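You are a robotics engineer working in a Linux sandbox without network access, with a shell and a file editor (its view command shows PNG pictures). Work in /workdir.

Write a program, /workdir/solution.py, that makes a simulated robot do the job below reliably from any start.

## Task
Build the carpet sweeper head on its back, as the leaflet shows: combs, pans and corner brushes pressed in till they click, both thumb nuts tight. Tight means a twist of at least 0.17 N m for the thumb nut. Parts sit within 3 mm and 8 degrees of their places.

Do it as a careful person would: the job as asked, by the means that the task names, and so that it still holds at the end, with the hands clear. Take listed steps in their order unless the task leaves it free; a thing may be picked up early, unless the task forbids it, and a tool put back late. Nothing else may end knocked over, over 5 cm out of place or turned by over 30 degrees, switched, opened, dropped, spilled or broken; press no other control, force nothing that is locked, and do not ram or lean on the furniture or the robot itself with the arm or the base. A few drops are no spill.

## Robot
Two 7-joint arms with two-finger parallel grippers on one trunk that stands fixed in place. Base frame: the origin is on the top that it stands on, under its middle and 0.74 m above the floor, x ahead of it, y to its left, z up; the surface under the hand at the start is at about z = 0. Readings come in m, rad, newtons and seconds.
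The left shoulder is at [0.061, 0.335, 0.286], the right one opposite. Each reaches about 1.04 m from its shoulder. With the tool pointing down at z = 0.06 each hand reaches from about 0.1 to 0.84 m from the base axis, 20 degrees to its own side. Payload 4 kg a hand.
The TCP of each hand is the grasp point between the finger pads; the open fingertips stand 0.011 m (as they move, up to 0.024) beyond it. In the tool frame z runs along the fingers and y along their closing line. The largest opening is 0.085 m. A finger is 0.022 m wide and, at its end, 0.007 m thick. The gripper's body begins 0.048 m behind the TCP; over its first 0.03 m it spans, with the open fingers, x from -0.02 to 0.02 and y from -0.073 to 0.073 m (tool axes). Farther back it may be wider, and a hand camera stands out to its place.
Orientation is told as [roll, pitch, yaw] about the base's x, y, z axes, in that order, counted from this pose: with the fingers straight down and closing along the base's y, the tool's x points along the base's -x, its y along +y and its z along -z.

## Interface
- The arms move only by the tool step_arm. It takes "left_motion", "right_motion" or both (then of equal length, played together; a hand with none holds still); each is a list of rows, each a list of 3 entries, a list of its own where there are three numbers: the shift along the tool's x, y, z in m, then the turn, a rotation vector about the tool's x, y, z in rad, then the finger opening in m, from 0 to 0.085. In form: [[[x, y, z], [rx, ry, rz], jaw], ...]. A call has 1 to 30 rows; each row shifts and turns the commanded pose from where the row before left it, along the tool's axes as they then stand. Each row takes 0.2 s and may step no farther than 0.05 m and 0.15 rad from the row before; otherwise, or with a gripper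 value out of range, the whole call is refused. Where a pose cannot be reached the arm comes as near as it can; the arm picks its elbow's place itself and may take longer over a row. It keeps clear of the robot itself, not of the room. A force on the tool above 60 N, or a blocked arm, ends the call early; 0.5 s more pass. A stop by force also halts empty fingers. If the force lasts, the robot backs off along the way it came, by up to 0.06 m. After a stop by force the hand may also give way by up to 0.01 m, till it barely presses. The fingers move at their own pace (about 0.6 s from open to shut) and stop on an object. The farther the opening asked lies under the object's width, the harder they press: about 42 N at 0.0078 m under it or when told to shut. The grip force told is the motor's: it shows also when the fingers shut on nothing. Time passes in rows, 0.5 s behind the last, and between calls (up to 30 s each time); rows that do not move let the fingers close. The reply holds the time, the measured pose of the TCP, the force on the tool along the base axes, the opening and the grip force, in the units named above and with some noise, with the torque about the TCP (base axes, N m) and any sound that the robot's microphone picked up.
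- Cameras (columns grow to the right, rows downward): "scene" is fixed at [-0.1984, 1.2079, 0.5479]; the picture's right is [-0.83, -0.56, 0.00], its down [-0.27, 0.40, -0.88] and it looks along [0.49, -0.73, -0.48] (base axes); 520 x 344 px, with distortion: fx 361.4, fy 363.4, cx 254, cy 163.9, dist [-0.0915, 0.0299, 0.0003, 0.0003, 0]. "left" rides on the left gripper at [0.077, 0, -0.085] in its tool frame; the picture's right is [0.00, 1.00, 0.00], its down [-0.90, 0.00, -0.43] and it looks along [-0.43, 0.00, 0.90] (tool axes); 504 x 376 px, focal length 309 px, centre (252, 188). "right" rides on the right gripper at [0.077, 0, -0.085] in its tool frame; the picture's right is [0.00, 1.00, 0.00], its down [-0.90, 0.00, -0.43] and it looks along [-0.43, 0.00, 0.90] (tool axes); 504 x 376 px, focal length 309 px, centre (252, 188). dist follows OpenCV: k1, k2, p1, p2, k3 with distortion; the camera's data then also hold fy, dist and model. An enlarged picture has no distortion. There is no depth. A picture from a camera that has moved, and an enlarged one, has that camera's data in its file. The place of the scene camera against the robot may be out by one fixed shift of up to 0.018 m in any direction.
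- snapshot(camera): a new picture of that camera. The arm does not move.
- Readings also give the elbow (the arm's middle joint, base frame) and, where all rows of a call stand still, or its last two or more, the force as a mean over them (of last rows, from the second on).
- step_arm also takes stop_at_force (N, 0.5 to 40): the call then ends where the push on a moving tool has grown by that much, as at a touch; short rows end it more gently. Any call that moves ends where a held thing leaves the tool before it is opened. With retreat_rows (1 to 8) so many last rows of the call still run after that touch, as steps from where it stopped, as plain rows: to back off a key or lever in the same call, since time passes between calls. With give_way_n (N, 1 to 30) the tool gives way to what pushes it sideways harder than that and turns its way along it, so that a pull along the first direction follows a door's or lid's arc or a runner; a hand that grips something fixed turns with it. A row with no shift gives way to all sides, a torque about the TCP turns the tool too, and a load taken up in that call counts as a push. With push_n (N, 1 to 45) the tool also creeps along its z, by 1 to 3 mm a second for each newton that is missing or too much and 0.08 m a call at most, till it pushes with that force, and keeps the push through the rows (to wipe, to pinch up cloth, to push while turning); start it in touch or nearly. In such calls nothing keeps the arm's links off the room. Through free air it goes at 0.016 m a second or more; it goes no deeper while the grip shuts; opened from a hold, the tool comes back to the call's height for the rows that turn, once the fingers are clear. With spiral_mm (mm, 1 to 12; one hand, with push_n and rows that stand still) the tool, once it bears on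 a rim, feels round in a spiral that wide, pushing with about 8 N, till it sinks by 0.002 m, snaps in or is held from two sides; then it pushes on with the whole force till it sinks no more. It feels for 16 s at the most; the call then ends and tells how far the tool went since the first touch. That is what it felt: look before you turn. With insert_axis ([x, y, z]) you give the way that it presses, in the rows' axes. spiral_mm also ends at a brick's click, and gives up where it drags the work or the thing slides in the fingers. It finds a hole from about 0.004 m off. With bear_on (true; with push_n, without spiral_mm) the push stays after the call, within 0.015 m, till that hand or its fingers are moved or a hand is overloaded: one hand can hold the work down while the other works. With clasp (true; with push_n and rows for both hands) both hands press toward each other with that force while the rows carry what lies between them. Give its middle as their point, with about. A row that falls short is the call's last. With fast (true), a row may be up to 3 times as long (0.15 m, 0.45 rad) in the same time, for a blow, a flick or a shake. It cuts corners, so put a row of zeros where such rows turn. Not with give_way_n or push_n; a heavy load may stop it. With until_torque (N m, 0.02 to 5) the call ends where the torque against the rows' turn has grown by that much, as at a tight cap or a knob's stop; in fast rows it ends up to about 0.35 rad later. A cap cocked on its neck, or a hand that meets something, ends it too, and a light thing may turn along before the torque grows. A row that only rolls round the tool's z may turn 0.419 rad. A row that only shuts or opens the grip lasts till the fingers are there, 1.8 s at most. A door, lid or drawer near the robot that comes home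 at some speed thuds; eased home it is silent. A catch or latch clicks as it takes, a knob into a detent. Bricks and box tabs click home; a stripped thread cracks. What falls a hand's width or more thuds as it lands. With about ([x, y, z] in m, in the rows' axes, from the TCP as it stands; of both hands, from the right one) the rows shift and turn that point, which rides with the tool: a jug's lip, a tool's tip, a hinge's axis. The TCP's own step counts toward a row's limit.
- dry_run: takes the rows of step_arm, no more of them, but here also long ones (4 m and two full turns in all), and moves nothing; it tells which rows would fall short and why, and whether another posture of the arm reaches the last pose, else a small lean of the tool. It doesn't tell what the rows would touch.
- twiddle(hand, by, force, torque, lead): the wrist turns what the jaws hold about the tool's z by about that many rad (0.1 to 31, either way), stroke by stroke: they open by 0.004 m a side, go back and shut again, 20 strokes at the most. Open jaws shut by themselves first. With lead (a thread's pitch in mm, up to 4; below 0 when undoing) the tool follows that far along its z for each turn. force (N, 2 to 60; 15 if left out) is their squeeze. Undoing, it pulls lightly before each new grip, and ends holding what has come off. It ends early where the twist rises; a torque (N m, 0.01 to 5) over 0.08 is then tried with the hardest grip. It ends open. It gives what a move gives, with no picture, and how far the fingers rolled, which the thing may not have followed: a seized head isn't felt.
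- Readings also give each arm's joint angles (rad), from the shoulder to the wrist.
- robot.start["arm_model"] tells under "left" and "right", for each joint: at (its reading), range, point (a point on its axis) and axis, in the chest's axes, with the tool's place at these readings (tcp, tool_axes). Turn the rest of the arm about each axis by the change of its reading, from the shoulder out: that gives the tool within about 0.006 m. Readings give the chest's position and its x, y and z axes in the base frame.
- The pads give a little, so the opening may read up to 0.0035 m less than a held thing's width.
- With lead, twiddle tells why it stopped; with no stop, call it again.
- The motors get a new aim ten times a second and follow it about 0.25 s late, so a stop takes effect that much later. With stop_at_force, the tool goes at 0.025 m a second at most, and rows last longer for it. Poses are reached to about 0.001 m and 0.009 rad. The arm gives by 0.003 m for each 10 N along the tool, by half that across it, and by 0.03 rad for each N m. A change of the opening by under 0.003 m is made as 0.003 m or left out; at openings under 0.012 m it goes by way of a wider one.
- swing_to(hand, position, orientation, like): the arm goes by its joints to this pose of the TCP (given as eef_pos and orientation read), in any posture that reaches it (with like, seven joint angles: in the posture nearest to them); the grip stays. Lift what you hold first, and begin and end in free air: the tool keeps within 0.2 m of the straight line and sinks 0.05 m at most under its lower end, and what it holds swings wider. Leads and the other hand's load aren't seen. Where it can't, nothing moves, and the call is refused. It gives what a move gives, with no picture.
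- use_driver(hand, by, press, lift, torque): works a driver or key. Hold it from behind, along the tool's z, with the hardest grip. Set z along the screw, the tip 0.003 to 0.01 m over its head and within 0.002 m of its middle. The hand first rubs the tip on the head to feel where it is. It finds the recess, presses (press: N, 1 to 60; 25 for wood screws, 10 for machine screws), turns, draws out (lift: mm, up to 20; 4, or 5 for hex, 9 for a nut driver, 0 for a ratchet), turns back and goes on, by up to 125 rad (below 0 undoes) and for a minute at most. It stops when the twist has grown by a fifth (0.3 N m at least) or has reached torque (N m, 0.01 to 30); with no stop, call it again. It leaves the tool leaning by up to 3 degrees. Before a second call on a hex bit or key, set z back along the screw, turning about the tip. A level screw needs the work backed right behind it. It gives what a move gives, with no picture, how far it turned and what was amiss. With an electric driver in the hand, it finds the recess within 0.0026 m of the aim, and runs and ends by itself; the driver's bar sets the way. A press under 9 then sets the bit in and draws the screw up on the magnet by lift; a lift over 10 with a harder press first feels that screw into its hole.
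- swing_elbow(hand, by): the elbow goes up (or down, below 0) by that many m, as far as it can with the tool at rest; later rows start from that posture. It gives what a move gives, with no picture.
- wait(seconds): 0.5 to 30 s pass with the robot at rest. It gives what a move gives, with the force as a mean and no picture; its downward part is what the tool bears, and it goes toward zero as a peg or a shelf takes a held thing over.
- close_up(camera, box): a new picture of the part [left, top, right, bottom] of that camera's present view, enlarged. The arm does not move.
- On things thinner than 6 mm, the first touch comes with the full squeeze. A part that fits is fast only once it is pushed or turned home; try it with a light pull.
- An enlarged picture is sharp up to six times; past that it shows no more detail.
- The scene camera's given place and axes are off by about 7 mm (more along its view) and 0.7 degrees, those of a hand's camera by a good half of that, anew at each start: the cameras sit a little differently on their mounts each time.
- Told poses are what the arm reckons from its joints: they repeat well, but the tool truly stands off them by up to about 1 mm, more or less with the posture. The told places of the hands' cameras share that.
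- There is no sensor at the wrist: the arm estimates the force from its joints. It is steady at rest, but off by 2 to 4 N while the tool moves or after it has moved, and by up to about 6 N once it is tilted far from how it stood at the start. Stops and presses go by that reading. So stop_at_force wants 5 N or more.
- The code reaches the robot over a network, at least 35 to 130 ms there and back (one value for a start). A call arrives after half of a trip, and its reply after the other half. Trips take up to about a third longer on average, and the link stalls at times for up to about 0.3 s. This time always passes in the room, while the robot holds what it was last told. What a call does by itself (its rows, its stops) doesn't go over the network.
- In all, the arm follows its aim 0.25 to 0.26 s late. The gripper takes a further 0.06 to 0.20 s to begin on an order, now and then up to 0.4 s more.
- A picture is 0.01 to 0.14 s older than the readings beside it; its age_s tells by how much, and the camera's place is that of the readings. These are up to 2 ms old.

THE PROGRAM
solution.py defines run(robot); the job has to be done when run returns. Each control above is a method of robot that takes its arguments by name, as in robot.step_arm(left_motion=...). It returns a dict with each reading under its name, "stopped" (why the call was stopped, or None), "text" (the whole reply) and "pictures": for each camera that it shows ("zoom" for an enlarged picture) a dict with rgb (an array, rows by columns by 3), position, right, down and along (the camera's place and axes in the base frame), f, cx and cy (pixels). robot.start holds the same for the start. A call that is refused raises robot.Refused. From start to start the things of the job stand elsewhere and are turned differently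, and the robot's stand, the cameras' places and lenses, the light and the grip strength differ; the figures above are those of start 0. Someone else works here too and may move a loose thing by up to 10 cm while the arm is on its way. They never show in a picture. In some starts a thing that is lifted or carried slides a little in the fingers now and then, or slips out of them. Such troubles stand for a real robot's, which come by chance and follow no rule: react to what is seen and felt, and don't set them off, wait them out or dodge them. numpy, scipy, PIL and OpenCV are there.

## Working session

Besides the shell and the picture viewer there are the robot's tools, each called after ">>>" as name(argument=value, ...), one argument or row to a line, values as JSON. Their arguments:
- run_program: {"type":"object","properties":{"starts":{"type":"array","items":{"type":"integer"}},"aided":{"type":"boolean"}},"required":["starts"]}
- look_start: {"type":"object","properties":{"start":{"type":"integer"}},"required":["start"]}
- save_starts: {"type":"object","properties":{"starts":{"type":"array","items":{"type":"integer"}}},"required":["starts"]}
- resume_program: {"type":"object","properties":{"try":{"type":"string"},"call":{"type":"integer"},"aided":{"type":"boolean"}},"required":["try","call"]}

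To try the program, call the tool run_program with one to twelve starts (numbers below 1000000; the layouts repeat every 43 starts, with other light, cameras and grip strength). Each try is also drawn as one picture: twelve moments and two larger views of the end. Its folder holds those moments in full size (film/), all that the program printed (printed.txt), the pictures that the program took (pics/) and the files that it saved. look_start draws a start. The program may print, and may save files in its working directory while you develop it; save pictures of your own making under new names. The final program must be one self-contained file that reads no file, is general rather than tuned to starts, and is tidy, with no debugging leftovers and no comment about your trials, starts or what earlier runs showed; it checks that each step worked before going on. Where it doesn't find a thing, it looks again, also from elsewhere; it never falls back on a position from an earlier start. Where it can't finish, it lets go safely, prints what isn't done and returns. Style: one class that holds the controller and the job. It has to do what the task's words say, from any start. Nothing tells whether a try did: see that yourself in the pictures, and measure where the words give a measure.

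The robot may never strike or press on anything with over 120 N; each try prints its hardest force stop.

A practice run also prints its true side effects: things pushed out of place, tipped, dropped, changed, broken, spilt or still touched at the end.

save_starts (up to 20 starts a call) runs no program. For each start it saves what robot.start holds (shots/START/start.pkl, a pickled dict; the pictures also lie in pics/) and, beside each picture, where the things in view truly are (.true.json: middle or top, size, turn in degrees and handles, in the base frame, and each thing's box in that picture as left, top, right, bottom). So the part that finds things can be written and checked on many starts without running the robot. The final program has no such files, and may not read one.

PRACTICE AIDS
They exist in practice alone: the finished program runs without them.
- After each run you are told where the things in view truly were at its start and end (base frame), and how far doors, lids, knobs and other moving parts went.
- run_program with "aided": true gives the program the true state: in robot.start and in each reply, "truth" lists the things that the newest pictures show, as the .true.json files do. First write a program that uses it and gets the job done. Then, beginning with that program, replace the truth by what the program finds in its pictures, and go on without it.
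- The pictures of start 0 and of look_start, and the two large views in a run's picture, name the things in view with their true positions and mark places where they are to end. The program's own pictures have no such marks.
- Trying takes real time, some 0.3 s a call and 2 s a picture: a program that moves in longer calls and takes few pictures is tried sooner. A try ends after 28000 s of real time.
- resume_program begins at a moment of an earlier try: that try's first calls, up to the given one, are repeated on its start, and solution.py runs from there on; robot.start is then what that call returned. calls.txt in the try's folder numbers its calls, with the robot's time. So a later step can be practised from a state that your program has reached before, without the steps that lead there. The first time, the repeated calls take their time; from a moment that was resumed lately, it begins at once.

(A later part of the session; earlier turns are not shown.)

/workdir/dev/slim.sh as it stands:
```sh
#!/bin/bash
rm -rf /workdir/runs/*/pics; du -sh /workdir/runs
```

>>> run_program(
  starts=[31,32,33,34,35,36,37,39,44,51,56,81],
  aided=true,
)

```text
start 31: the program ran to its end; ended at 1893 s after 1029 calls; force stops 0; side effects: none; picture: runs/034_start31/film.png
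truly, at the start (base frame, m): sweeper housing middle [0.325, -0.17, 0.03], turned -96.0 degrees; wheel guard middle [0.342, -0.691, 0.004], turned 50.0 degrees; brush roller middle [0.362, 0.186, 0.028], turned -73.0 degrees; wheel guard middle [0.394, -0.449, 0.004], turned -90.0 degrees; sweeper wheel middle [0.252, -0.377, 0.03], turned -92.0 degrees; sweeper wheel middle [0.251, -0.428, 0.03], turned -92.0 degrees; sweeper wheel middle [0.249, -0.48, 0.03], turned -92.0 degrees; sweeper wheel middle [0.246, -0.532, 0.03], turned -92.0 degrees; brush comb middle [0.465, -0.055, 0.019], turned -90.0 degrees; dust pan middle [0.076, 0.126, 0.02], turned -83.0 degrees; thumb nut middle [0.114, -0.54, 0.005], turned 39.0 degrees; brush comb middle [0.104, -0.162, 0.005], turned -83.0 degrees; dust pan middle [0.542, 0.203, 0.02], turned 105.0 degrees; thumb nut middle [0.112, -0.432, 0.005], turned 75.0 degrees; corner brush middle [0.33, -0.373, 0.01], turned -46.0 degrees; corner brush middle [0.508, -0.427, 0.01], turned -92.0 degrees
truly, at the end (base frame, m): sweeper housing middle [0.321, -0.177, 0.03], turned -89.0 degrees; brush roller middle [0.298, -0.176, 0.04], turned -89.0 degrees; wheel guard middle [0.319, -0.076, 0.048], turned 91.0 degrees; brush roller middle [0.343, -0.176, 0.04], turned -89.0 degrees; wheel guard middle [0.323, -0.277, 0.048], turned -88.0 degrees; sweeper wheel middle [0.27, -0.278, 0.04], turned -89.0 degrees; sweeper wheel middle [0.371, -0.075, 0.04], turned -90.0 degrees; sweeper wheel middle [0.374, -0.275, 0.04], turned -89.0 degrees; sweeper wheel middle [0.268, -0.077, 0.04], turned -89.0 degrees; brush comb middle [0.274, -0.178, 0.023], turned -89.0 degrees; dust pan middle [0.245, -0.178, 0.024], turned -89.0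 degrees; thumb nut middle [0.322, -0.277, 0.057], turned -113.0 degrees; brush comb middle [0.368, -0.176, 0.023], turned 91.0 degrees; dust pan middle [0.397, -0.176, 0.024], turned 91.0 degrees; thumb nut middle [0.319, -0.077, 0.057], turned -3.0 degrees; corner brush middle [0.243, -0.313, 0.054], turned 49.0 degrees
# FOUND brush v97-100 table zrow [0. 0. 1.] None
# Trouble: the brush is not in its place.
# FOUND brush v113-116 table zrow [0. 0. 1.] None
# The sweeper head is built.
 real 3248

start 32: the program ran to its end; ended at 1756 s after 950 calls; force stops 0; side effects: none; picture: runs/034_start32/film.png
truly, at the start (base frame, m): sweeper housing middle [0.244, 0.547, 0.03], turned -89.0 degrees; brush roller middle [0.217, 0.818, 0.028], turned -78.0 degrees; wheel guard middle [0.196, 0.068, 0.004], turned -116.0 degrees; brush roller middle [0.288, 0.833, 0.028], turned -78.0 degrees; wheel guard middle [0.508, 0.255, 0.004], turned 90.0 degrees; sweeper wheel middle [0.23, 0.333, 0.03], turned -81.0 degrees; sweeper wheel middle [0.238, 0.282, 0.03], turned -81.0 degrees; sweeper wheel middle [0.246, 0.231, 0.03], turned -81.0 degrees; sweeper wheel middle [0.253, 0.179, 0.03], turned -81.0 degrees; brush comb middle [0.455, 0.699, 0.005], turned 84.0 degrees; dust pan middle [0.368, 0.852, 0.02], turned -90.0 degrees; thumb nut middle [0.556, 0.135, 0.005], turned 102.0 degrees; brush comb middle [0.422, 0.418, 0.019], turned -106.0 degrees; dust pan middle [0.533, 0.863, 0.02], turned -6.0 degrees; thumb nut middle [0.381, 0.137, 0.005], turned 167.0 degrees; corner brush middle [0.572, 0.2, 0.01], turned -93.0 degrees
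truly, at the end (base frame, m): sweeper housing middle [0.27, 0.555, 0.03], turned -91.0 degrees; brush roller middle [0.292, 0.555, 0.04], turned -91.0 degrees; wheel guard middle [0.268, 0.455, 0.048], turned -91.0 degrees; brush roller middle [0.247, 0.556, 0.04], turned -91.0 degrees; wheel guard middle [0.272, 0.655, 0.048], turned 89.0 degrees; sweeper wheel middle [0.216, 0.456, 0.04], turned -91.0 degrees; sweeper wheel middle [0.22, 0.656, 0.04], turned -90.0 degrees; sweeper wheel middle [0.32, 0.454, 0.04], turned -90.0 degrees; sweeper wheel middle [0.323, 0.654, 0.04], turned -91.0 degrees; brush comb middle [0.317, 0.554, 0.023], turned -91.0 degrees; dust pan middle [0.345, 0.553, 0.024], turned -91.0 degrees; thumb nut middle [0.268, 0.455, 0.057], turned -101.0 degrees; brush comb middle [0.223, 0.555, 0.023], turned -91.0 degrees; dust pan middle [0.194, 0.556, 0.024], turned 89.0 degrees; thumb nut middle [0.271, 0.655, 0.057], turned 47.0 degrees; corner brush middle [0.352, 0.688, 0.054], turned 2.0 degrees
# Trouble: the fingers did not shut on the guard.
# Trouble: the guard is not in its place.
# FOUND guard v76-79 table zrow [0. 0. 1.] ([0.0, 1.0, -0.0], 0.004, 0)
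# The sweeper head is built.
 real 2920

start 33: the program ran to its end; ended at 1544 s after 881 calls; force stops 0; side effects: none; picture: runs/034_start33/film.png
truly, at the start (base frame, m): sweeper housing middle [0.171, 0.595, 0.03], turned 5.0 degrees; brush roller middle [0.187, 0.889, 0.028], turned -96.0 degrees; wheel guard middle [0.337, 0.374, 0.004], turned -86.0 degrees; brush roller middle [0.259, 0.881, 0.028], turned -96.0 degrees; wheel guard middle [0.426, 0.058, 0.004], turned -105.0 degrees; sweeper wheel middle [0.206, 0.411, 0.03], turned -93.0 degrees; sweeper wheel middle [0.204, 0.359, 0.03], turned -93.0 degrees; sweeper wheel middle [0.202, 0.307, 0.03], turned -93.0 degrees; sweeper wheel middle [0.198, 0.255, 0.03], turned -93.0 degrees; brush comb middle [0.368, 0.677, 0.019], turned -90.0 degrees; dust pan middle [0.05, 0.885, 0.02], turned 129.0 degrees; thumb nut middle [0.378, 0.185, 0.005], turned 53.0 degrees; brush comb middle [0.415, 0.495, 0.019], turned -90.0 degrees; dust pan middle [0.456, 0.942, 0.02], turned 56.0 degrees; thumb nut middle [0.373, 0.438, 0.005], turned -128.0 degrees; corner brush middle [0.453, 0.163, 0.01], turned -151.0 degrees
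truly, at the end (base frame, m): sweeper housing middle [0.171, 0.593, 0.03], turned 9.0 degrees; brush roller middle [0.168, 0.615, 0.04], turned -171.0 degrees; wheel guard middle [0.073, 0.577, 0.048], turned 9.0 degrees; brush roller middle [0.174, 0.57, 0.04], turned -171.0 degrees; wheel guard middle [0.271, 0.608, 0.048], turned 9.0 degrees; sweeper wheel middle [0.081, 0.527, 0.04], turned 9.0 degrees; sweeper wheel middle [0.263, 0.66, 0.04], turned 9.0 degrees; sweeper wheel middle [0.065, 0.63, 0.04], turned 9.0 degrees; sweeper wheel middle [0.279, 0.557, 0.04], turned 9.0 degrees; brush comb middle [0.179, 0.547, 0.023], turned -171.0 degrees; dust pan middle [0.16, 0.668, 0.024], turned -171.0 degrees; thumb nut middle [0.073, 0.578, 0.057], turned -91.0 degrees; brush comb middle [0.164, 0.639, 0.023], turned -171.0 degrees; dust pan middle [0.183, 0.518, 0.024], turned 8.0 degrees; thumb nut middle [0.27, 0.608, 0.057], turned -72.0 degrees; corner brush middle [0.293, 0.693, 0.054], turned -87.0 degrees
# FOUND brush v92-95 table zrow [0. 0. 1.] None
# The sweeper head is built.
 real 2471

start 34: the program ran to its end; ended at 1856 s after 1009 calls; force stops 0; side effects: none; picture: runs/034_start34/film.png
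truly, at the start (base frame, m): sweeper housing middle [0.183, 0.604, 0.03], turned 1.0 degrees; brush roller middle [0.297, 0.831, 0.028], turned -95.0 degrees; wheel guard middle [0.357, 0.296, 0.004], turned -95.0 degrees; brush roller middle [0.368, 0.824, 0.028], turned -95.0 degrees; wheel guard middle [0.541, 0.078, 0.004], turned -49.0 degrees; sweeper wheel middle [0.176, 0.328, 0.03], turned -78.0 degrees; sweeper wheel middle [0.187, 0.277, 0.03], turned -78.0 degrees; sweeper wheel middle [0.198, 0.226, 0.03], turned -78.0 degrees; sweeper wheel middle [0.208, 0.175, 0.03], turned -78.0 degrees; brush comb middle [0.408, 0.541, 0.005], turned -117.0 degrees; dust pan middle [0.131, 0.84, 0.02], turned -98.0 degrees; brush comb middle [0.353, 0.401, 0.005], turned -176.0 degrees; dust pan middle [0.492, 0.944, 0.02], turned -119.0 degrees; thumb nut middle [0.408, 0.204, 0.005], turned -97.0 degrees; corner brush middle [0.35, 0.209, 0.01], turned 108.0 degrees; corner brush middle [0.153, 0.408, 0.01], turned 91.0 degrees
truly, at the end (base frame, m): sweeper housing middle [0.179, 0.594, 0.03], turned 1.0 degrees; brush roller middle [0.179, 0.571, 0.04], turned -179.0 degrees; wheel guard middle [0.079, 0.592, 0.048], turned 1.0 degrees; brush roller middle [0.179, 0.617, 0.04], turned -179.0 degrees; wheel guard middle [0.279, 0.596, 0.048], turned 1.0 degrees; sweeper wheel middle [0.281, 0.544, 0.04], turned 1.0 degrees; sweeper wheel middle [0.279, 0.648, 0.04], turned 1.0 degrees; sweeper wheel middle [0.078, 0.644, 0.04], turned 1.0 degrees; sweeper wheel middle [0.081, 0.54, 0.04], turned 1.0 degrees; brush comb middle [0.178, 0.641, 0.023], turned -179.0 degrees; dust pan middle [0.177, 0.67, 0.024], turned -179.0 degrees; thumb nut middle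 [0.079, 0.592, 0.057], turned -97.0 degrees; brush comb middle [0.18, 0.547, 0.023], turned 1.0 degrees; dust pan middle [0.181, 0.518, 0.024], turned 1.0 degrees; thumb nut middle [0.279, 0.596, 0.057], turned 96.0 degrees; corner brush middle [0.316, 0.517, 0.054], turned 147.0 degrees
# Trouble: the nut is not in its place.
# FOUND nut v91-94 table zrow [0. 0. 1.] ([-0.0, -0.0, 0.0], 0.005, 0)
# The sweeper head is built.
 real 2869

start 35: the program ran to its end; ended at 1689 s after 895 calls; force stops 0; side effects: none; picture: runs/034_start35/film.png
truly, at the start (base frame, m): sweeper housing middle [0.308, 0.207, 0.03], turned -87.0 degrees; brush roller middle [0.218, 0.519, 0.028], turned -72.0 degrees; wheel guard middle [0.396, -0.052, 0.004], turned -86.0 degrees; brush roller middle [0.287, 0.541, 0.028], turned -72.0 degrees; wheel guard middle [0.15, -0.197, 0.004], turned -13.0 degrees; sweeper wheel middle [0.239, -0.035, 0.03], turned -82.0 degrees; sweeper wheel middle [0.247, -0.086, 0.03], turned -82.0 degrees; sweeper wheel middle [0.254, -0.138, 0.03], turned -82.0 degrees; sweeper wheel middle [0.26, -0.19, 0.03], turned -82.0 degrees; brush comb middle [0.474, 0.336, 0.019], turned -87.0 degrees; dust pan middle [0.389, 0.471, 0.02], turned -87.0 degrees; thumb nut middle [0.445, -0.151, 0.005], turned 61.0 degrees; brush comb middle [0.472, 0.116, 0.019], turned -77.0 degrees; dust pan middle [0.556, 0.49, 0.02], turned 5.0 degrees; thumb nut middle [0.391, -0.132, 0.005], turned -131.0 degrees; corner brush middle [0.559, -0.275, 0.01], turned -45.0 degrees
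truly, at the end (base frame, m): sweeper housing middle [0.303, 0.208, 0.03], turned -85.0 degrees; brush roller middle [0.325, 0.209, 0.04], turned 95.0 degrees; wheel guard middle [0.294, 0.308, 0.048], turned -84.0 degrees; brush roller middle [0.28, 0.205, 0.04], turned 95.0 degrees; wheel guard middle [0.311, 0.108, 0.048], turned -85.0 degrees; sweeper wheel middle [0.242, 0.302, 0.04], turned -85.0 degrees; sweeper wheel middle [0.346, 0.313, 0.04], turned -85.0 degrees; sweeper wheel middle [0.363, 0.112, 0.04], turned -85.0 degrees; sweeper wheel middle [0.26, 0.103, 0.04], turned -85.0 degrees; brush comb middle [0.35, 0.212, 0.023], turned 95.0 degrees; dust pan middle [0.378, 0.214, 0.024], turned -85.0 degrees; thumb nut middle [0.294, 0.307, 0.057], turned -145.0 degrees; brush comb middle [0.256, 0.204, 0.023], turned -85.0 degrees; dust pan middle [0.227, 0.202, 0.024], turned -85.0 degrees; thumb nut middle [0.311, 0.108, 0.057], turned -29.0 degrees; corner brush middle [0.212, 0.336, 0.054], turned 35.0 degrees
# The sweeper head is built.
 real 2971

start 36: the program ran to its end; ended at 4494 s after 2160 calls; force stops 0; side effects: none; picture: runs/034_start36/film.png
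truly, at the start (base frame, m): sweeper housing middle [0.243, 0.234, 0.03], turned -89.0 degrees; brush roller middle [0.178, 0.581, 0.028], turned -112.0 degrees; wheel guard middle [0.597, -0.072, 0.004], turned 146.0 degrees; brush roller middle [0.245, 0.554, 0.028], turned -112.0 degrees; wheel guard middle [0.436, -0.047, 0.004], turned -92.0 degrees; sweeper wheel middle [0.251, 0.024, 0.03], turned -109.0 degrees; sweeper wheel middle [0.234, -0.025, 0.03], turned -109.0 degrees; sweeper wheel middle [0.218, -0.074, 0.03], turned -109.0 degrees; brush comb middle [0.435, 0.353, 0.005], turned -78.0 degrees; dust pan middle [0.377, 0.562, 0.02], turned -102.0 degrees; thumb nut middle [0.393, 0.013, 0.005], turned -100.0 degrees; brush comb middle [0.437, 0.152, 0.005], turned -113.0 degrees; dust pan middle [0.563, 0.575, 0.02], turned -131.0 degrees; thumb nut middle [0.436, -0.228, 0.005], turned 80.0 degrees; corner brush middle [0.376, -0.109, 0.01], turned -150.0 degrees; corner brush middle [0.318, -0.178, 0.01], turned -69.0 degrees
truly, at the end (base frame, m): sweeper housing middle [0.239, 0.235, 0.03], turned -89.0 degrees; brush roller middle [0.217, 0.233, 0.04], turned 91.0 degrees; wheel guard middle [0.238, 0.334, 0.048], turned -88.0 degrees; brush roller middle [0.262, 0.234, 0.04], turned 91.0 degrees; wheel guard middle [0.24, 0.134, 0.048], turned -89.0 degrees; sweeper wheel middle [0.292, 0.134, 0.04], turned -89.0 degrees; sweeper wheel middle [0.188, 0.133, 0.04], turned -89.0 degrees; sweeper wheel middle [0.186, 0.333, 0.04], turned -89.0 degrees; sweeper wheel middle [0.29, 0.335, 0.04], turned -90.0 degrees; brush comb middle [0.192, 0.234, 0.023], turned 91.0 degrees; dust pan middle [0.314, 0.235, 0.024], turned -89.0 degrees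; thumb nut middle [0.238, 0.335, 0.057], turned 77.0 degrees; dust pan middle [0.163, 0.234, 0.024], turned 90.0 degrees; thumb nut middle [0.24, 0.135, 0.057], turned 164.0 degrees; corner brush middle [0.16, 0.099, 0.054], turned -10.0 degrees; corner brush middle [0.32, 0.1, 0.054], turned 67.0 degrees
# Trouble: the brush is out of reach.
# NOTFOUND brush v345-373 table zrow [0. 1. 0.] ([1.0, -2.0, -0.0], 0.014, 93)
# Trouble: the brush was not found.
# NOTFOUND brush v374-405 table zrow [0. 1. 0.] ([1.0, -2.0, -0.0], 0.014, 93)
# Trouble: the brush was not found.
# Not done: 1 x brush.
 real 5367

start 37: the program ran to its end; ended at 1815 s after 944 calls; force stops 0; side effects: none; picture: runs/034_start37/film.png
truly, at the start (base frame, m): sweeper housing middle [0.266, 0.103, 0.03], turned -93.0 degrees; brush roller middle [0.173, 0.443, 0.028], turned -97.0 degrees; wheel guard middle [0.34, -0.135, 0.004], turned -90.0 degrees; wheel guard middle [0.377, -0.195, 0.004], turned -96.0 degrees; sweeper wheel middle [0.212, -0.129, 0.03], turned -98.0 degrees; sweeper wheel middle [0.205, -0.18, 0.03], turned -98.0 degrees; sweeper wheel middle [0.198, -0.232, 0.03], turned -98.0 degrees; sweeper wheel middle [0.189, -0.283, 0.03], turned -98.0 degrees; dust pan middle [0.322, 0.443, 0.02], turned -95.0 degrees; thumb nut middle [0.463, -0.133, 0.005], turned -151.0 degrees; brush comb middle [0.401, 0.009, 0.019], turned -87.0 degrees; dust pan middle [0.523, 0.468, 0.02], turned 15.0 degrees; thumb nut middle [0.336, -0.383, 0.005], turned 54.0 degrees; corner brush middle [0.493, -0.38, 0.01], turned -22.0 degrees; corner brush middle [0.36, -0.307, 0.01], turned -105.0 degrees; corner brush middle [0.301, -0.289, 0.01], turned -143.0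 degrees
truly, at the end (base frame, m): sweeper housing middle [0.262, 0.097, 0.03], turned -92.0 degrees; brush roller middle [0.285, 0.096, 0.04], turned -92.0 degrees; wheel guard middle [0.258, -0.002, 0.048], turned -93.0 degrees; brush roller middle [0.24, 0.099, 0.04], turned 88.0 degrees; wheel guard middle [0.266, 0.198, 0.048], turned -91.0 degrees; sweeper wheel middle [0.207, 0.0, 0.04], turned -92.0 degrees; sweeper wheel middle [0.311, -0.005, 0.04], turned -92.0 degrees; sweeper wheel middle [0.318, 0.196, 0.04], turned -92.0 degrees; brush comb middle [0.309, 0.096, 0.023], turned 88.0 degrees; dust pan middle [0.186, 0.1, 0.024], turned -93.0 degrees; brush comb middle [0.215, 0.099, 0.023], turned -92.0 degrees; dust pan middle [0.338, 0.095, 0.024], turned -92.0 degrees; thumb nut middle [0.258, -0.002, 0.057], turned 37.0 degrees; corner brush middle [0.493, -0.38, 0.01], turned -22.0 degrees; corner brush middle [0.36, -0.307, 0.01], turned -105.0 degrees; corner brush middle [0.301, -0.289, 0.01], turned -143.0 degrees
# Trouble: there is no way to bring the nut to its seat.
# Trouble: there is no way to bring the nut to its seat.
# Trouble: there is no way to bring the nut to its seat.
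# Trouble: there is no way to bring the nut to its seat.
# Trouble: there is no way to bring the nut to its seat.
# Not done: 1 x nut, 4 x brush.
 real 3353

start 39: the program ran to its end; ended at 1738 s after 938 calls; force stops 0; side effects: none; picture: runs/034_start39/film.png
truly, at the start (base frame, m): sweeper housing middle [0.293, 0.264, 0.03], turned -93.0 degrees; brush roller middle [0.173, 0.564, 0.028], turned -112.0 degrees; wheel guard middle [0.379, -0.013, 0.004], turned -169.0 degrees; brush roller middle [0.24, 0.537, 0.028], turned -112.0 degrees; wheel guard middle [0.541, -0.219, 0.004], turned 87.0 degrees; sweeper wheel middle [0.26, 0.002, 0.03], turned -103.0 degrees; sweeper wheel middle [0.249, -0.048, 0.03], turned -103.0 degrees; sweeper wheel middle [0.237, -0.099, 0.03], turned -103.0 degrees; sweeper wheel middle [0.225, -0.149, 0.03], turned -103.0 degrees; brush comb middle [0.426, 0.326, 0.019], turned -90.0 degrees; dust pan middle [0.343, 0.615, 0.02], turned 88.0 degrees; thumb nut middle [0.445, -0.291, 0.005], turned -132.0 degrees; brush comb middle [0.448, 0.115, 0.019], turned -88.0 degrees; dust pan middle [0.518, 0.547, 0.02], turned 96.0 degrees; corner brush middle [0.613, -0.102, 0.01], turned 40.0 degrees; corner brush middle [0.45, -0.13, 0.01], turned -19.0 degrees
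truly, at the end (base frame, m): sweeper housing middle [0.291, 0.254, 0.03], turned -90.0 degrees; brush roller middle [0.314, 0.253, 0.04], turned 90.0 degrees; wheel guard middle [0.291, 0.353, 0.048], turned -90.0 degrees; brush roller middle [0.269, 0.253, 0.04], turned 90.0 degrees; wheel guard middle [0.292, 0.154, 0.048], turned 90.0 degrees; sweeper wheel middle [0.239, 0.153, 0.04], turned -89.0 degrees; sweeper wheel middle [0.344, 0.153, 0.04], turned -89.0 degrees; sweeper wheel middle [0.343, 0.354, 0.04], turned -91.0 degrees; sweeper wheel middle [0.239, 0.353, 0.04], turned -89.0 degrees; brush comb middle [0.244, 0.253, 0.023], turned -90.0 degrees; dust pan middle [0.367, 0.254, 0.024], turned 90.0 degrees; thumb nut middle [0.291, 0.154, 0.057], turned 37.0 degrees; dust pan middle [0.215, 0.253, 0.024], turned 90.0 degrees; thumb nut middle [0.29, 0.354, 0.057], turned -145.0 degrees; corner brush middle [0.212, 0.118, 0.054], turned -160.0 degrees; corner brush middle [0.372, 0.119, 0.054], turned 80.0 degrees
# Trouble: the wheel slipped out of the left hand.
# FOUND wheel v50-53 rack zrow [-0.  0.  1.] ([0.0, 0.0, 1.0], 0.03, 11)
# Trouble: the roller slipped out of the left hand.
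# FOUND roller v63-66 prop zrow [-0. -0.  1.] ([-0.0, -0.0, -1.0], 0.028, 34)
# The sweeper head is built.
 real 2827

start 44: the program ran to its end; ended at 1693 s after 895 calls; force stops 0; side effects: none; picture: runs/034_start44/film.png
truly, at the start (base frame, m): sweeper housing middle [0.268, 0.157, 0.03], turned 90.0 degrees; brush roller middle [0.157, 0.439, 0.028], turned -86.0 degrees; wheel guard middle [0.56, -0.195, 0.004], turned 1.0 degrees; brush roller middle [0.229, 0.443, 0.028], turned -86.0 degrees; wheel guard middle [0.332, -0.173, 0.004], turned 6.0 degrees; sweeper wheel middle [0.249, -0.031, 0.03], turned -93.0 degrees; sweeper wheel middle [0.246, -0.083, 0.03], turned -93.0 degrees; sweeper wheel middle [0.244, -0.135, 0.03], turned -93.0 degrees; sweeper wheel middle [0.24, -0.187, 0.03], turned -93.0 degrees; brush comb middle [0.439, 0.291, 0.019], turned -76.0 degrees; dust pan middle [0.34, 0.427, 0.02], turned -99.0 degrees; thumb nut middle [0.473, -0.397, 0.005], turned -67.0 degrees; brush comb middle [0.439, 0.037, 0.005], turned -113.0 degrees; dust pan middle [0.522, 0.492, 0.02], turned -157.0 degrees; thumb nut middle [0.462, -0.276, 0.005], turned -84.0 degrees; corner brush middle [0.244, -0.282, 0.01], turned 88.0 degrees
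truly, at the end (base frame, m): sweeper housing middle [0.265, 0.155, 0.03], turned 92.0 degrees; brush roller middle [0.287, 0.155, 0.04], turned 92.0 degrees; wheel guard middle [0.262, 0.256, 0.048], turned 92.0 degrees; brush roller middle [0.242, 0.154, 0.04], turned 92.0 degrees; wheel guard middle [0.267, 0.055, 0.048], turned 92.0 degrees; sweeper wheel middle [0.209, 0.253, 0.04], turned -88.0 degrees; sweeper wheel middle [0.216, 0.053, 0.04], turned -88.0 degrees; sweeper wheel middle [0.32, 0.056, 0.04], turned -88.0 degrees; sweeper wheel middle [0.313, 0.257, 0.04], turned -88.0 degrees; brush comb middle [0.312, 0.157, 0.023], turned -88.0 degrees; dust pan middle [0.189, 0.153, 0.024], turned -89.0 degrees; thumb nut middle [0.262, 0.255, 0.057], turned 103.0 degrees; brush comb middle [0.218, 0.154, 0.023], turned 92.0 degrees; dust pan middle [0.34, 0.157, 0.024], turned 92.0 degrees; thumb nut middle [0.267, 0.055, 0.057], turned 89.0 degrees; corner brush middle [0.188, 0.018, 0.054], turned -46.0 degrees
# Trouble: the brush is not seen between the fingers.
# The sweeper head is built.
 real 2933

start 51: the program ran to its end; ended at 1814 s after 1004 calls; force stops 0; side effects: none; picture: runs/034_start51/film.png
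truly, at the start (base frame, m): sweeper housing middle [0.277, 0.27, 0.03], turned -84.0 degrees; brush roller middle [0.15, 0.557, 0.028], turned -71.0 degrees; wheel guard middle [0.405, 0.018, 0.004], turned -90.0 degrees; brush roller middle [0.218, 0.58, 0.028], turned -71.0 degrees; wheel guard middle [0.585, -0.114, 0.004], turned 160.0 degrees; sweeper wheel middle [0.258, 0.038, 0.03], turned -94.0 degrees; sweeper wheel middle [0.255, -0.013, 0.03], turned -94.0 degrees; sweeper wheel middle [0.251, -0.065, 0.03], turned -94.0 degrees; brush comb middle [0.477, 0.352, 0.019], turned -101.0 degrees; dust pan middle [0.355, 0.594, 0.02], turned -78.0 degrees; thumb nut middle [0.436, -0.046, 0.005], turned 48.0 degrees; brush comb middle [0.446, 0.145, 0.005], turned 84.0 degrees; dust pan middle [0.554, 0.628, 0.02], turned 56.0 degrees; corner brush middle [0.39, -0.121, 0.01], turned -15.0 degrees; corner brush middle [0.502, -0.247, 0.01], turned 168.0 degrees; corner brush middle [0.484, -0.098, 0.01], turned -11.0 degrees
truly, at the end (base frame, m): sweeper housing middle [0.297, 0.268, 0.03], turned -85.0 degrees; brush roller middle [0.32, 0.27, 0.04], turned 95.0 degrees; wheel guard middle [0.289, 0.367, 0.048], turned -85.0 degrees; brush roller middle [0.275, 0.265, 0.04], turned 95.0 degrees; wheel guard middle [0.306, 0.168, 0.048], turned 95.0 degrees; sweeper wheel middle [0.358, 0.172, 0.04], turned -84.0 degrees; sweeper wheel middle [0.254, 0.164, 0.04], turned -85.0 degrees; sweeper wheel middle [0.237, 0.363, 0.04], turned -85.0 degrees; sweeper wheel middle [0.34, 0.372, 0.04], turned -86.0 degrees; dust pan middle [0.222, 0.261, 0.024], turned -85.0 degrees; thumb nut middle [0.289, 0.368, 0.057], turned -164.0 degrees; brush comb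 middle [0.251, 0.264, 0.023], turned -85.0 degrees; dust pan middle [0.373, 0.274, 0.024], turned 95.0 degrees; thumb nut middle [0.306, 0.168, 0.057], turned 14.0 degrees; corner brush middle [0.366, 0.409, 0.054], turned 163.0 degrees; corner brush middle [0.229, 0.127, 0.054], turned -114.0 degrees
# Trouble: the pan slipped out of the left hand.
# FOUND pan v24-27 prop zrow [ 0.   -1.    0.05] ([0.0, 1.0, -1.0], 0.018, 87)
# Trouble: the nut is not in its place.
# FOUND nut v95-98 table zrow [0. 0. 1.] ([-1.0, -0.0, 0.0], 0.005, 0)
# The sweeper head is built.
 real 2891

start 56: the program ran to its end; ended at 1613 s after 890 calls; force stops 0; side effects: none; picture: runs/034_start56/film.png
truly, at the start (base frame, m): sweeper housing middle [0.231, 0.555, 0.03], turned 82.0 degrees; brush roller middle [0.215, 0.848, 0.028], turned -98.0 degrees; wheel guard middle [0.386, 0.312, 0.004], turned -93.0 degrees; brush roller middle [0.286, 0.838, 0.028], turned -98.0 degrees; wheel guard middle [0.56, 0.22, 0.004], turned 152.0 degrees; sweeper wheel middle [0.25, 0.322, 0.03], turned -97.0 degrees; sweeper wheel middle [0.244, 0.27, 0.03], turned -97.0 degrees; sweeper wheel middle [0.238, 0.219, 0.03], turned -97.0 degrees; sweeper wheel middle [0.231, 0.167, 0.03], turned -97.0 degrees; brush comb middle [0.406, 0.626, 0.019], turned -77.0 degrees; dust pan middle [0.387, 0.836, 0.02], turned -90.0 degrees; thumb nut middle [0.387, 0.229, 0.005], turned 62.0 degrees; brush comb middle [0.457, 0.433, 0.005], turned 88.0 degrees; dust pan middle [0.516, 0.899, 0.02], turned 36.0 degrees; thumb nut middle [0.392, 0.009, 0.005], turned -36.0 degrees; corner brush middle [0.058, 0.136, 0.01], turned 141.0 degrees
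truly, at the end (base frame, m): sweeper housing middle [0.231, 0.554, 0.03], turned 82.0 degrees; brush roller middle [0.253, 0.551, 0.04], turned -98.0 degrees; wheel guard middle [0.245, 0.653, 0.048], turned -97.0 degrees; brush roller middle [0.209, 0.556, 0.04], turned -98.0 degrees; wheel guard middle [0.217, 0.455, 0.048], turned -98.0 degrees; sweeper wheel middle [0.166, 0.461, 0.04], turned -97.0 degrees; sweeper wheel middle [0.269, 0.447, 0.04], turned -97.0 degrees; sweeper wheel middle [0.193, 0.66, 0.04], turned -97.0 degrees; sweeper wheel middle [0.297, 0.646, 0.04], turned -98.0 degrees; brush comb middle [0.184, 0.56, 0.023], turned -98.0 degrees; dust pan middle [0.306, 0.544, 0.024], turned -98.0 degrees; thumb nut middle [0.217, 0.455, 0.057], turned -142.0 degrees; brush comb middle [0.278, 0.547, 0.023], turned -98.0 degrees; dust pan middle [0.156, 0.564, 0.024], turned 82.0 degrees; thumb nut middle [0.245, 0.653, 0.057], turned 141.0 degrees; corner brush middle [0.133, 0.431, 0.054], turned -3.0 degrees
# The sweeper head is built.
 real 2743

start 81: the program ran to its end; ended at 1819 s after 1021 calls; force stops 0; side effects: none; picture: runs/034_start81/film.png
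truly, at the start (base frame, m): sweeper housing middle [0.196, 0.55, 0.03], turned 25.0 degrees; brush roller middle [0.137, 0.833, 0.028], turned -89.0 degrees; wheel guard middle [0.339, 0.293, 0.004], turned -7.0 degrees; brush roller middle [0.209, 0.834, 0.028], turned -89.0 degrees; wheel guard middle [0.555, 0.269, 0.004], turned -89.0 degrees; sweeper wheel middle [0.216, 0.311, 0.03], turned -81.0 degrees; sweeper wheel middle [0.224, 0.26, 0.03], turned -81.0 degrees; sweeper wheel middle [0.233, 0.209, 0.03], turned -81.0 degrees; sweeper wheel middle [0.24, 0.157, 0.03], turned -81.0 degrees; brush comb middle [0.443, 0.643, 0.019], turned -105.0 degrees; dust pan middle [0.372, 0.9, 0.02], turned -65.0 degrees; thumb nut middle [0.146, 0.273, 0.005], turned -58.0 degrees; brush comb middle [0.423, 0.396, 0.019], turned -96.0 degrees; dust pan middle [0.494, 0.86, 0.02], turned -95.0 degrees; corner brush middle [0.463, 0.102, 0.01], turned -10.0 degrees; corner brush middle [0.401, 0.154, 0.01], turned -71.0 degrees
truly, at the end (base frame, m): sweeper housing middle [0.197, 0.551, 0.03], turned 26.0 degrees; brush roller middle [0.187, 0.572, 0.04], turned -154.0 degrees; wheel guard middle [0.107, 0.508, 0.048], turned -154.0 degrees; brush roller middle [0.207, 0.531, 0.04], turned -154.0 degrees; wheel guard middle [0.288, 0.596, 0.048], turned 26.0 degrees; sweeper wheel middle [0.13, 0.462, 0.04], turned 26.0 degrees; sweeper wheel middle [0.311, 0.549, 0.04], turned 26.0 degrees; sweeper wheel middle [0.265, 0.642, 0.04], turned 26.0 degrees; sweeper wheel middle [0.085, 0.555, 0.04], turned 26.0 degrees; brush comb middle [0.177, 0.594, 0.023], turned -154.0 degrees; dust pan middle [0.164, 0.62, 0.024], turned 26.0 degrees; thumb nut middle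 [0.107, 0.508, 0.057], turned 150.0 degrees; brush comb middle [0.218, 0.509, 0.023], turned -154.0 degrees; dust pan middle [0.23, 0.483, 0.024], turned -154.0 degrees; thumb nut middle [0.287, 0.595, 0.057], turned -117.0 degrees; corner brush middle [0.354, 0.538, 0.054], turned 61.0 degrees
# Trouble: the fingers met something at the roller.
# Trouble: the guard is not in its place.
# FOUND guard v83-86 table zrow [0. 0. 1.] ([-0.0, -1.0, -0.0], 0.004, 0)
# Trouble: the nut slipped out of the right hand.
# FOUND nut v106-109 table zrow [0. 0. 1.] ([-0.0, -1.0, 0.0], 0.005, 0)
# The sweeper head is built.
 real 2860
```

```bash
cd /workdir; bash dev/slim.sh; python3 dev/trs.py 034; grep -n -E "^# " runs/034_start36/log.txt | sed -n 1,70p | cut -c1-150
```

```text
2.7G	/workdir/runs
== 034_start31
 ok ok ok ok ok ok ok ok ok ok ok ok ok ok F[v97-100 table 1.00 ?] ok ok | v112 c949 brush is not in its place F[v113-116 table 1.00 ?] ok ok
== 034_start32
 ok ok ok ok ok ok ok ok ok ok ok | v74 c407 fingers did not shut on guard | v75 c412 guard is not in its place F[v76-79 table 1.00 e1 z4] ok ok ok ok ok ok ok
== 034_start33
 ok ok ok ok ok ok ok ok ok ok ok ok ok ok F[v92-95 table 1.00 ?] ok ok ok ok
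== 034_start34
 ok ok ok ok ok ok ok ok ok miss3.1 ok ok ok | v90 c519 nut is not in its place F[v91-94 table 1.00 e0 z5] ok ok ok ok ok ok
== 034_start35
 ok ok ok ok ok ok ok ok ok ok ok ok ok ok ok ok ok ok
== 034_start36
 ok ok ok ok ok ok ok ok ok ok ok ok | v83 c476 nut slipped out of right hand F[v84-87 table 1.00 e0 z5] ok ok | v103 c865 brush is not seen as it was gripped | v106 c892 brush slipped out of left hand NOTF[v107-121 table 1.00 e147 z14] | v121 c949 there is no place to look from F[v122-152 table 0.00 e9 z14] ok ok | v163 c1148 brush is not in its place F[v164-167 table 0.00 ?] ok | v178 c1252 brush is out of reach F[v179-207 table -1.00 e6 z14]+ F[v208-241 table 0.00 e5 z14]+ | v261 c1584 there is no place to look from NOTF[v262-293 table 0.00 e5 z14] | v293 c1711 brush was not found F[v294-300 table 0.00 e1 z14] | v300 c1735 brush is out of reach NOTF[v301-332 table 0.00 e1 z14] | v332 c1865 brush was not found F[v333-344 table 0.00 e2 z14] | v344 c1916 brush is out of reach NOTF[v345-373 table 0.00 e2 z14] | v373 c2032 brush was not found NOTF[v374-405 table 0.00 e2 z14]+ | v405 c2160 
== 034_start37
 ok ok ok ok ok ok ok ok ok | v63 c366 roller slipped out of left hand F[v64-67 cradle 1.00 e1 z28] ok ok ok ok | v94 c663 nut slipped out of right hand F[v95-98 table 0.00 e0 z12] | v104 c710 nut is not seen between fingers+ ok | v115 c916 nut spins freely, as it does when upside down | v118 c933 there is no way to bring nut to its seat+++++ | v118 c944 Not done: 1 x nut, 4 x brush
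== 034_start39
 ok ok ok ok ok ok ok | v49 c270 wheel slipped out of left hand F[v50-53 rack 1.00 e1 z30] ok | v62 c334 roller slipped out of left hand F[v63-66 prop 1.00 e1 z28] ok ok ok ok ok ok ok ok ok ok
== 034_start44
 ok ok ok ok ok ok ok ok ok ok ok ok ok ok ok ok ok | v108 c861 brush is not seen between fingers ok
== 034_start51
 ok ok | v23 c139 pan slipped out of left hand F[v24-27 prop 0.05 e1 z18] ok ok ok ok ok ok ok ok ok ok | v94 c521 nut is not in its place F[v95-98 table 1.00 e1 z5] ok ok ok ok ok ok
== 034_start56
 ok ok ok ok ok ok ok ok ok ok ok ok ok ok ok ok ok ok
== 034_start81
 ok ok ok ok ok ok ok miss8.4 miss6.2 ok ok | v64 c366 fingers met something at roller miss miss3.2 ok ok | v82 c463 guard is not in its place F[v83-86 table 1.00 e1 z4] ok ok | v105 c705 nut slipped out of right hand F[v106-109 table 1.00 e1 z5] ok ok ok ok ok
92:#    lower comb True [0.4 0.7 1. ]
161:#    lower comb True [ 0.2 -0.   0.9]
214:#    lower pan True [-2.2  0.2 -0.4]
264:#    lower pan True [-0.4 -0.2  1.1]
311:#    lower wheel True [-0.1  0.   1.4]
362:#    lower wheel True [0.1 0.1 0.5]
418:#    lower wheel True [-0.  -0.2  0.7]
473:#    lower wheel True [-0.4 -1.   0.1]
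519:#    lower roller True [0.1 0.5 0. ]
569:#    lower roller True [ 0.3 -0.1 -0.1]
615:#    lower guard True [ 0.2  0.5 -0.1]
660:#    lower guard True [-0.1 -0.1  0.1]
690:# Trouble: the nut slipped out of the right hand.
701:#    EXAM nut views 85 [402.  12.  25.] -> [403.  12.   5.] q0.93
702:# FOUND nut v84-87 table zrow [0. 0. 1.] ([0.0, -0.0, 0.0], 0.005, 0)
749:#    lower nut True [-1.4 -2.5  7.1]
913:#    lower nut True [ 3.6 -1.8  5.6]
1124:# Trouble: the brush is not seen as it was gripped.
1156:# Trouble: the brush slipped out of the left hand.
1169:#    EXAM brush views 108 [290.  97.  25.] -> [303. 102.  16.] q0.24
1179:#    EXAM brush views 111 [169. 139.  25.] -> [200. 139.  10.] q-0.29
1193:#    EXAM brush views 115 [281. 348.  25.] -> [290. 335.  10.] q-0.53
1203:#    EXAM brush views 118 [75. 69. 25.] -> [70. 96. 22.] q0.14
1207:# NOTFOUND brush v107-121 table zrow [ 0.01 -0.    1.  ] ([31.0, -38.0, 147.0], 0.014, 93)
1208:# Trouble: there is no place to look from.
1220:#    EXAM brush views 123 [290.  97.  25.] -> [301. 101.  14.] q0.31
1230:#    EXAM brush views 126 [169. 138.  25.] -> [195. 131.  19.] q-0.59
1245:#    EXAM brush views 130 [74. 70. 25.] -> [74. 90. 10.] q-0.05
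1264:#    EXAM brush views 136 [313. 330.  25.] -> [318. 369.  57.] q-0.01
1275:#    EXAM brush views 139 [279. 339.  25.] -> [301. 324.  14.] q-0.41
1305:# FOUND brush v122-152 table zrow [ 0. -1.  0.] ([9.0, -1.0, -0.0], 0.014, 93)
1353:#    lower brush True [-1.   1.  -0.8]
1402:#    lower brush True [-0.8  0.2 -0.6]
1413:# Trouble: the brush is not in its place.
1423:#    EXAM brush views 165 [75. 89. 25.] -> [75. 85. 14.] q0.85
1424:# FOUND brush v164-167 table zrow [ 0. -1.  0.] None
1537:#    lower brush True [-0.2 -0.2 -1. ]
1540:# Trouble: the brush is out of reach.
1552:#    EXAM brush views 180 [297. 100.  25.] -> [298. 102.  10.] q0.33
1562:#    EXAM brush views 183 [314. 128.  25.] -> [301. 100.  10.] q-0.01
1576:#    EXAM brush views 187 [175. 103.  25.] -> [160.  92.  62.] q-0.44
1595:#    EXAM brush views 193 [201. 331.  25.] -> [223. 335.  10.] q-0.61
1604:#    EXAM brush views 196 [162. 334.  25.] -> [158. 367.  58.] q-0.01
1629:# FOUND brush v179-207 table zrow [ 0. -0. -1.] ([6.0, 0.0, -5.0], 0.014, 93)
1630:# Trouble: the brush is out of reach.
1643:#    EXAM brush views 209 [293.  99.  25.] -> [296.  97.  14.] q0.37
1653:#    EXAM brush views 212 [276. 130.  25.] -> [297. 102.   9.] q0.08
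1666:#    EXAM brush views 216 [176. 104.  25.] -> [159.  97.  10.] q-0.80
1676:#    EXAM brush views 219 [190. 135.  25.] -> [193. 138.  10.] q-0.13
1690:#    EXAM brush views 223 [264. 345.  25.] -> [231. 338.  10.] q-0.33
1710:#    EXAM brush views 228 [143.  98.  25.] -> [161.  98.  56.] q-0.38
1740:# FOUND brush v208-241 table zrow [0. 1. 0.] ([4.0, -5.0, -0.0], 0.014, 93)
1741:# Trouble: the brush is out of reach.
1754:#    EXAM brush views 243 [291.  99.  25.] -> [303. 102.  16.] q0.20
1764:#    EXAM brush views 246 [279. 138.  25.] -> [282. 133.  10.] q-0.49
1787:#    EXAM brush views 252 [276. 337.  25.] -> [293. 332.  14.] q-0.65
1798:#    EXAM brush views 255 [310. 330.  25.] -> [319. 372.  10.] q-0.84
1814:# NOTFOUND brush v242-261 table zrow [0. 1. 0.] ([4.0, -5.0, -0.0], 0.014, 93)
1815:# Trouble: there is no place to look from.
1827:#    EXAM brush views 263 [293.  98.  25.] -> [299. 102.  14.] q0.33
1837:#    EXAM brush views 266 [278. 133.  25.] -> [297. 101.  10.] q0.06
1851:#    EXAM brush views 270 [177. 103.  25.] -> [161. 100.  58.] q-0.54
1861:#    EXAM brush views 273 [189. 133.  25.] -> [196. 135.  14.] q-0.45
1883:#    EXAM brush views 279 [141. 104.  25.] -> [159.  98.  57.] q-0.43
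1916:# NOTFOUND brush v262-293 table zrow [0. 1. 0.] ([4.0, -5.0, -0.0], 0.014, 93)
1917:# Trouble: the brush was not found.
1930:#    EXAM brush views 295 [293.  99.  25.] -> [293. 101.  14.] q0.66
1940:#    EXAM brush views 298 [312. 127.  25.] -> [295. 103.  14.] q0.29
1941:# FOUND brush v294-300 table zrow [0. 1. 0.] ([1.0, -1.0, -0.0], 0.014, 93)
1942:# Trouble: the brush is out of reach.
```

```bash
cd /workdir && grep -n -E "^# " runs/034_start37/log.txt | tail -22 | cut -c1-150; grep -E "view" runs/034_start37/log.txt | tail -42 | cut -c1-80 | paste - - 
```

```text
495:#    lower roller True [-0.2 -0.1  0.3]
528:# Trouble: the roller slipped out of the left hand.
543:#    EXAM roller views 65 [178. 487.  25.] -> [174. 443.  29.] q0.87
544:# FOUND roller v64-67 cradle zrow [ 0. -0.  1.] ([0.0, -1.0, 1.0], 0.028, 56)
587:#    lower roller True [ 0.5 -0.2  0.3]
640:#    lower guard True [ 0.4 -0.   0. ]
690:#    lower guard True [ 0.1 -0.1  0.2]
748:#    lower nut True [-1.1 -4.8  5.4]
907:# Trouble: the nut slipped out of the right hand.
918:#    EXAM nut views 96 [ 392. -264.   25.] -> [ 388. -265.   12.] q0.93
919:# FOUND nut v95-98 table zrow [ 0. -1.  0.] ([-0.0, -0.0, 0.0], 0.012, 90)
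965:# Trouble: the nut is not seen between the fingers.
989:# Trouble: the nut is not seen between the fingers.
1059:#    lower nut True [-0.  -3.2 -0.5]
1198:# Trouble: the nut spins freely, as it does when upside down.
1217:# Trouble: there is no way to bring the nut to its seat.
1219:# Trouble: there is no way to bring the nut to its seat.
1221:# Trouble: there is no way to bring the nut to its seat.
1223:# Trouble: there is no way to bring the nut to its seat.
1225:# Trouble: there is no way to bring the nut to its seat.
1227:# Trouble: there is no way to bring the nut to its seat.
1233:# Not done: 1 x nut, 4 x brush.
c439 view 78 insert/take_aim/_lk	c449 view 79 insert/confirm/_lk
c452 view 80 take/_lk	c455 view 81 take/_lk
c462 view 82 take/grip/_lk	c466 view 83 insert/take_aim/_lk
c468 view 84 insert/take_aim/_lk	c480 view 85 insert/confirm/_lk
c486 view 86 take/_lk	c489 view 87 take/_lk
c498 view 88 take/grip/_lk	c502 view 89 insert/take_aim/_lk
c504 view 90 insert/take_aim/_lk	c644 view 91 tighten/confirm/_lk
c647 view 92 take/_lk	c650 view 93 take/_lk
c660 view 94 take/grip/_lk	c668 view 95 sweep/look_at/_lk
c671 view 96 examine/look_at/_lk	c674 view 97 examine/look_at/_lk
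c677 view 98 examine/look_at/_lk	#    EXAM nut views 96 [ 392. -264.   25.] -> [ 388. -265.   12.] q0.93
c681 view 99 take/_lk	c684 view 100 take/_lk
c688 view 101 take/grip/_lk	c703 view 102 take/_lk
c706 view 103 take/_lk	c710 view 104 take/grip/_lk
c715 view 105 take/_lk	c718 view 106 take/_lk
c726 view 107 take/grip/_lk	c735 view 108 take/_lk
c738 view 109 take/_lk	c744 view 110 take/grip/_lk
c758 view 111 take/_lk	c761 view 112 take/_lk
c764 view 113 take/grip/_lk	c768 view 114 insert/take_aim/_lk
c772 view 115 insert/take_aim/_lk	c920 view 116 take/_lk
c923 view 117 take/_lk	c932 view 118 take/grip/_lk
```

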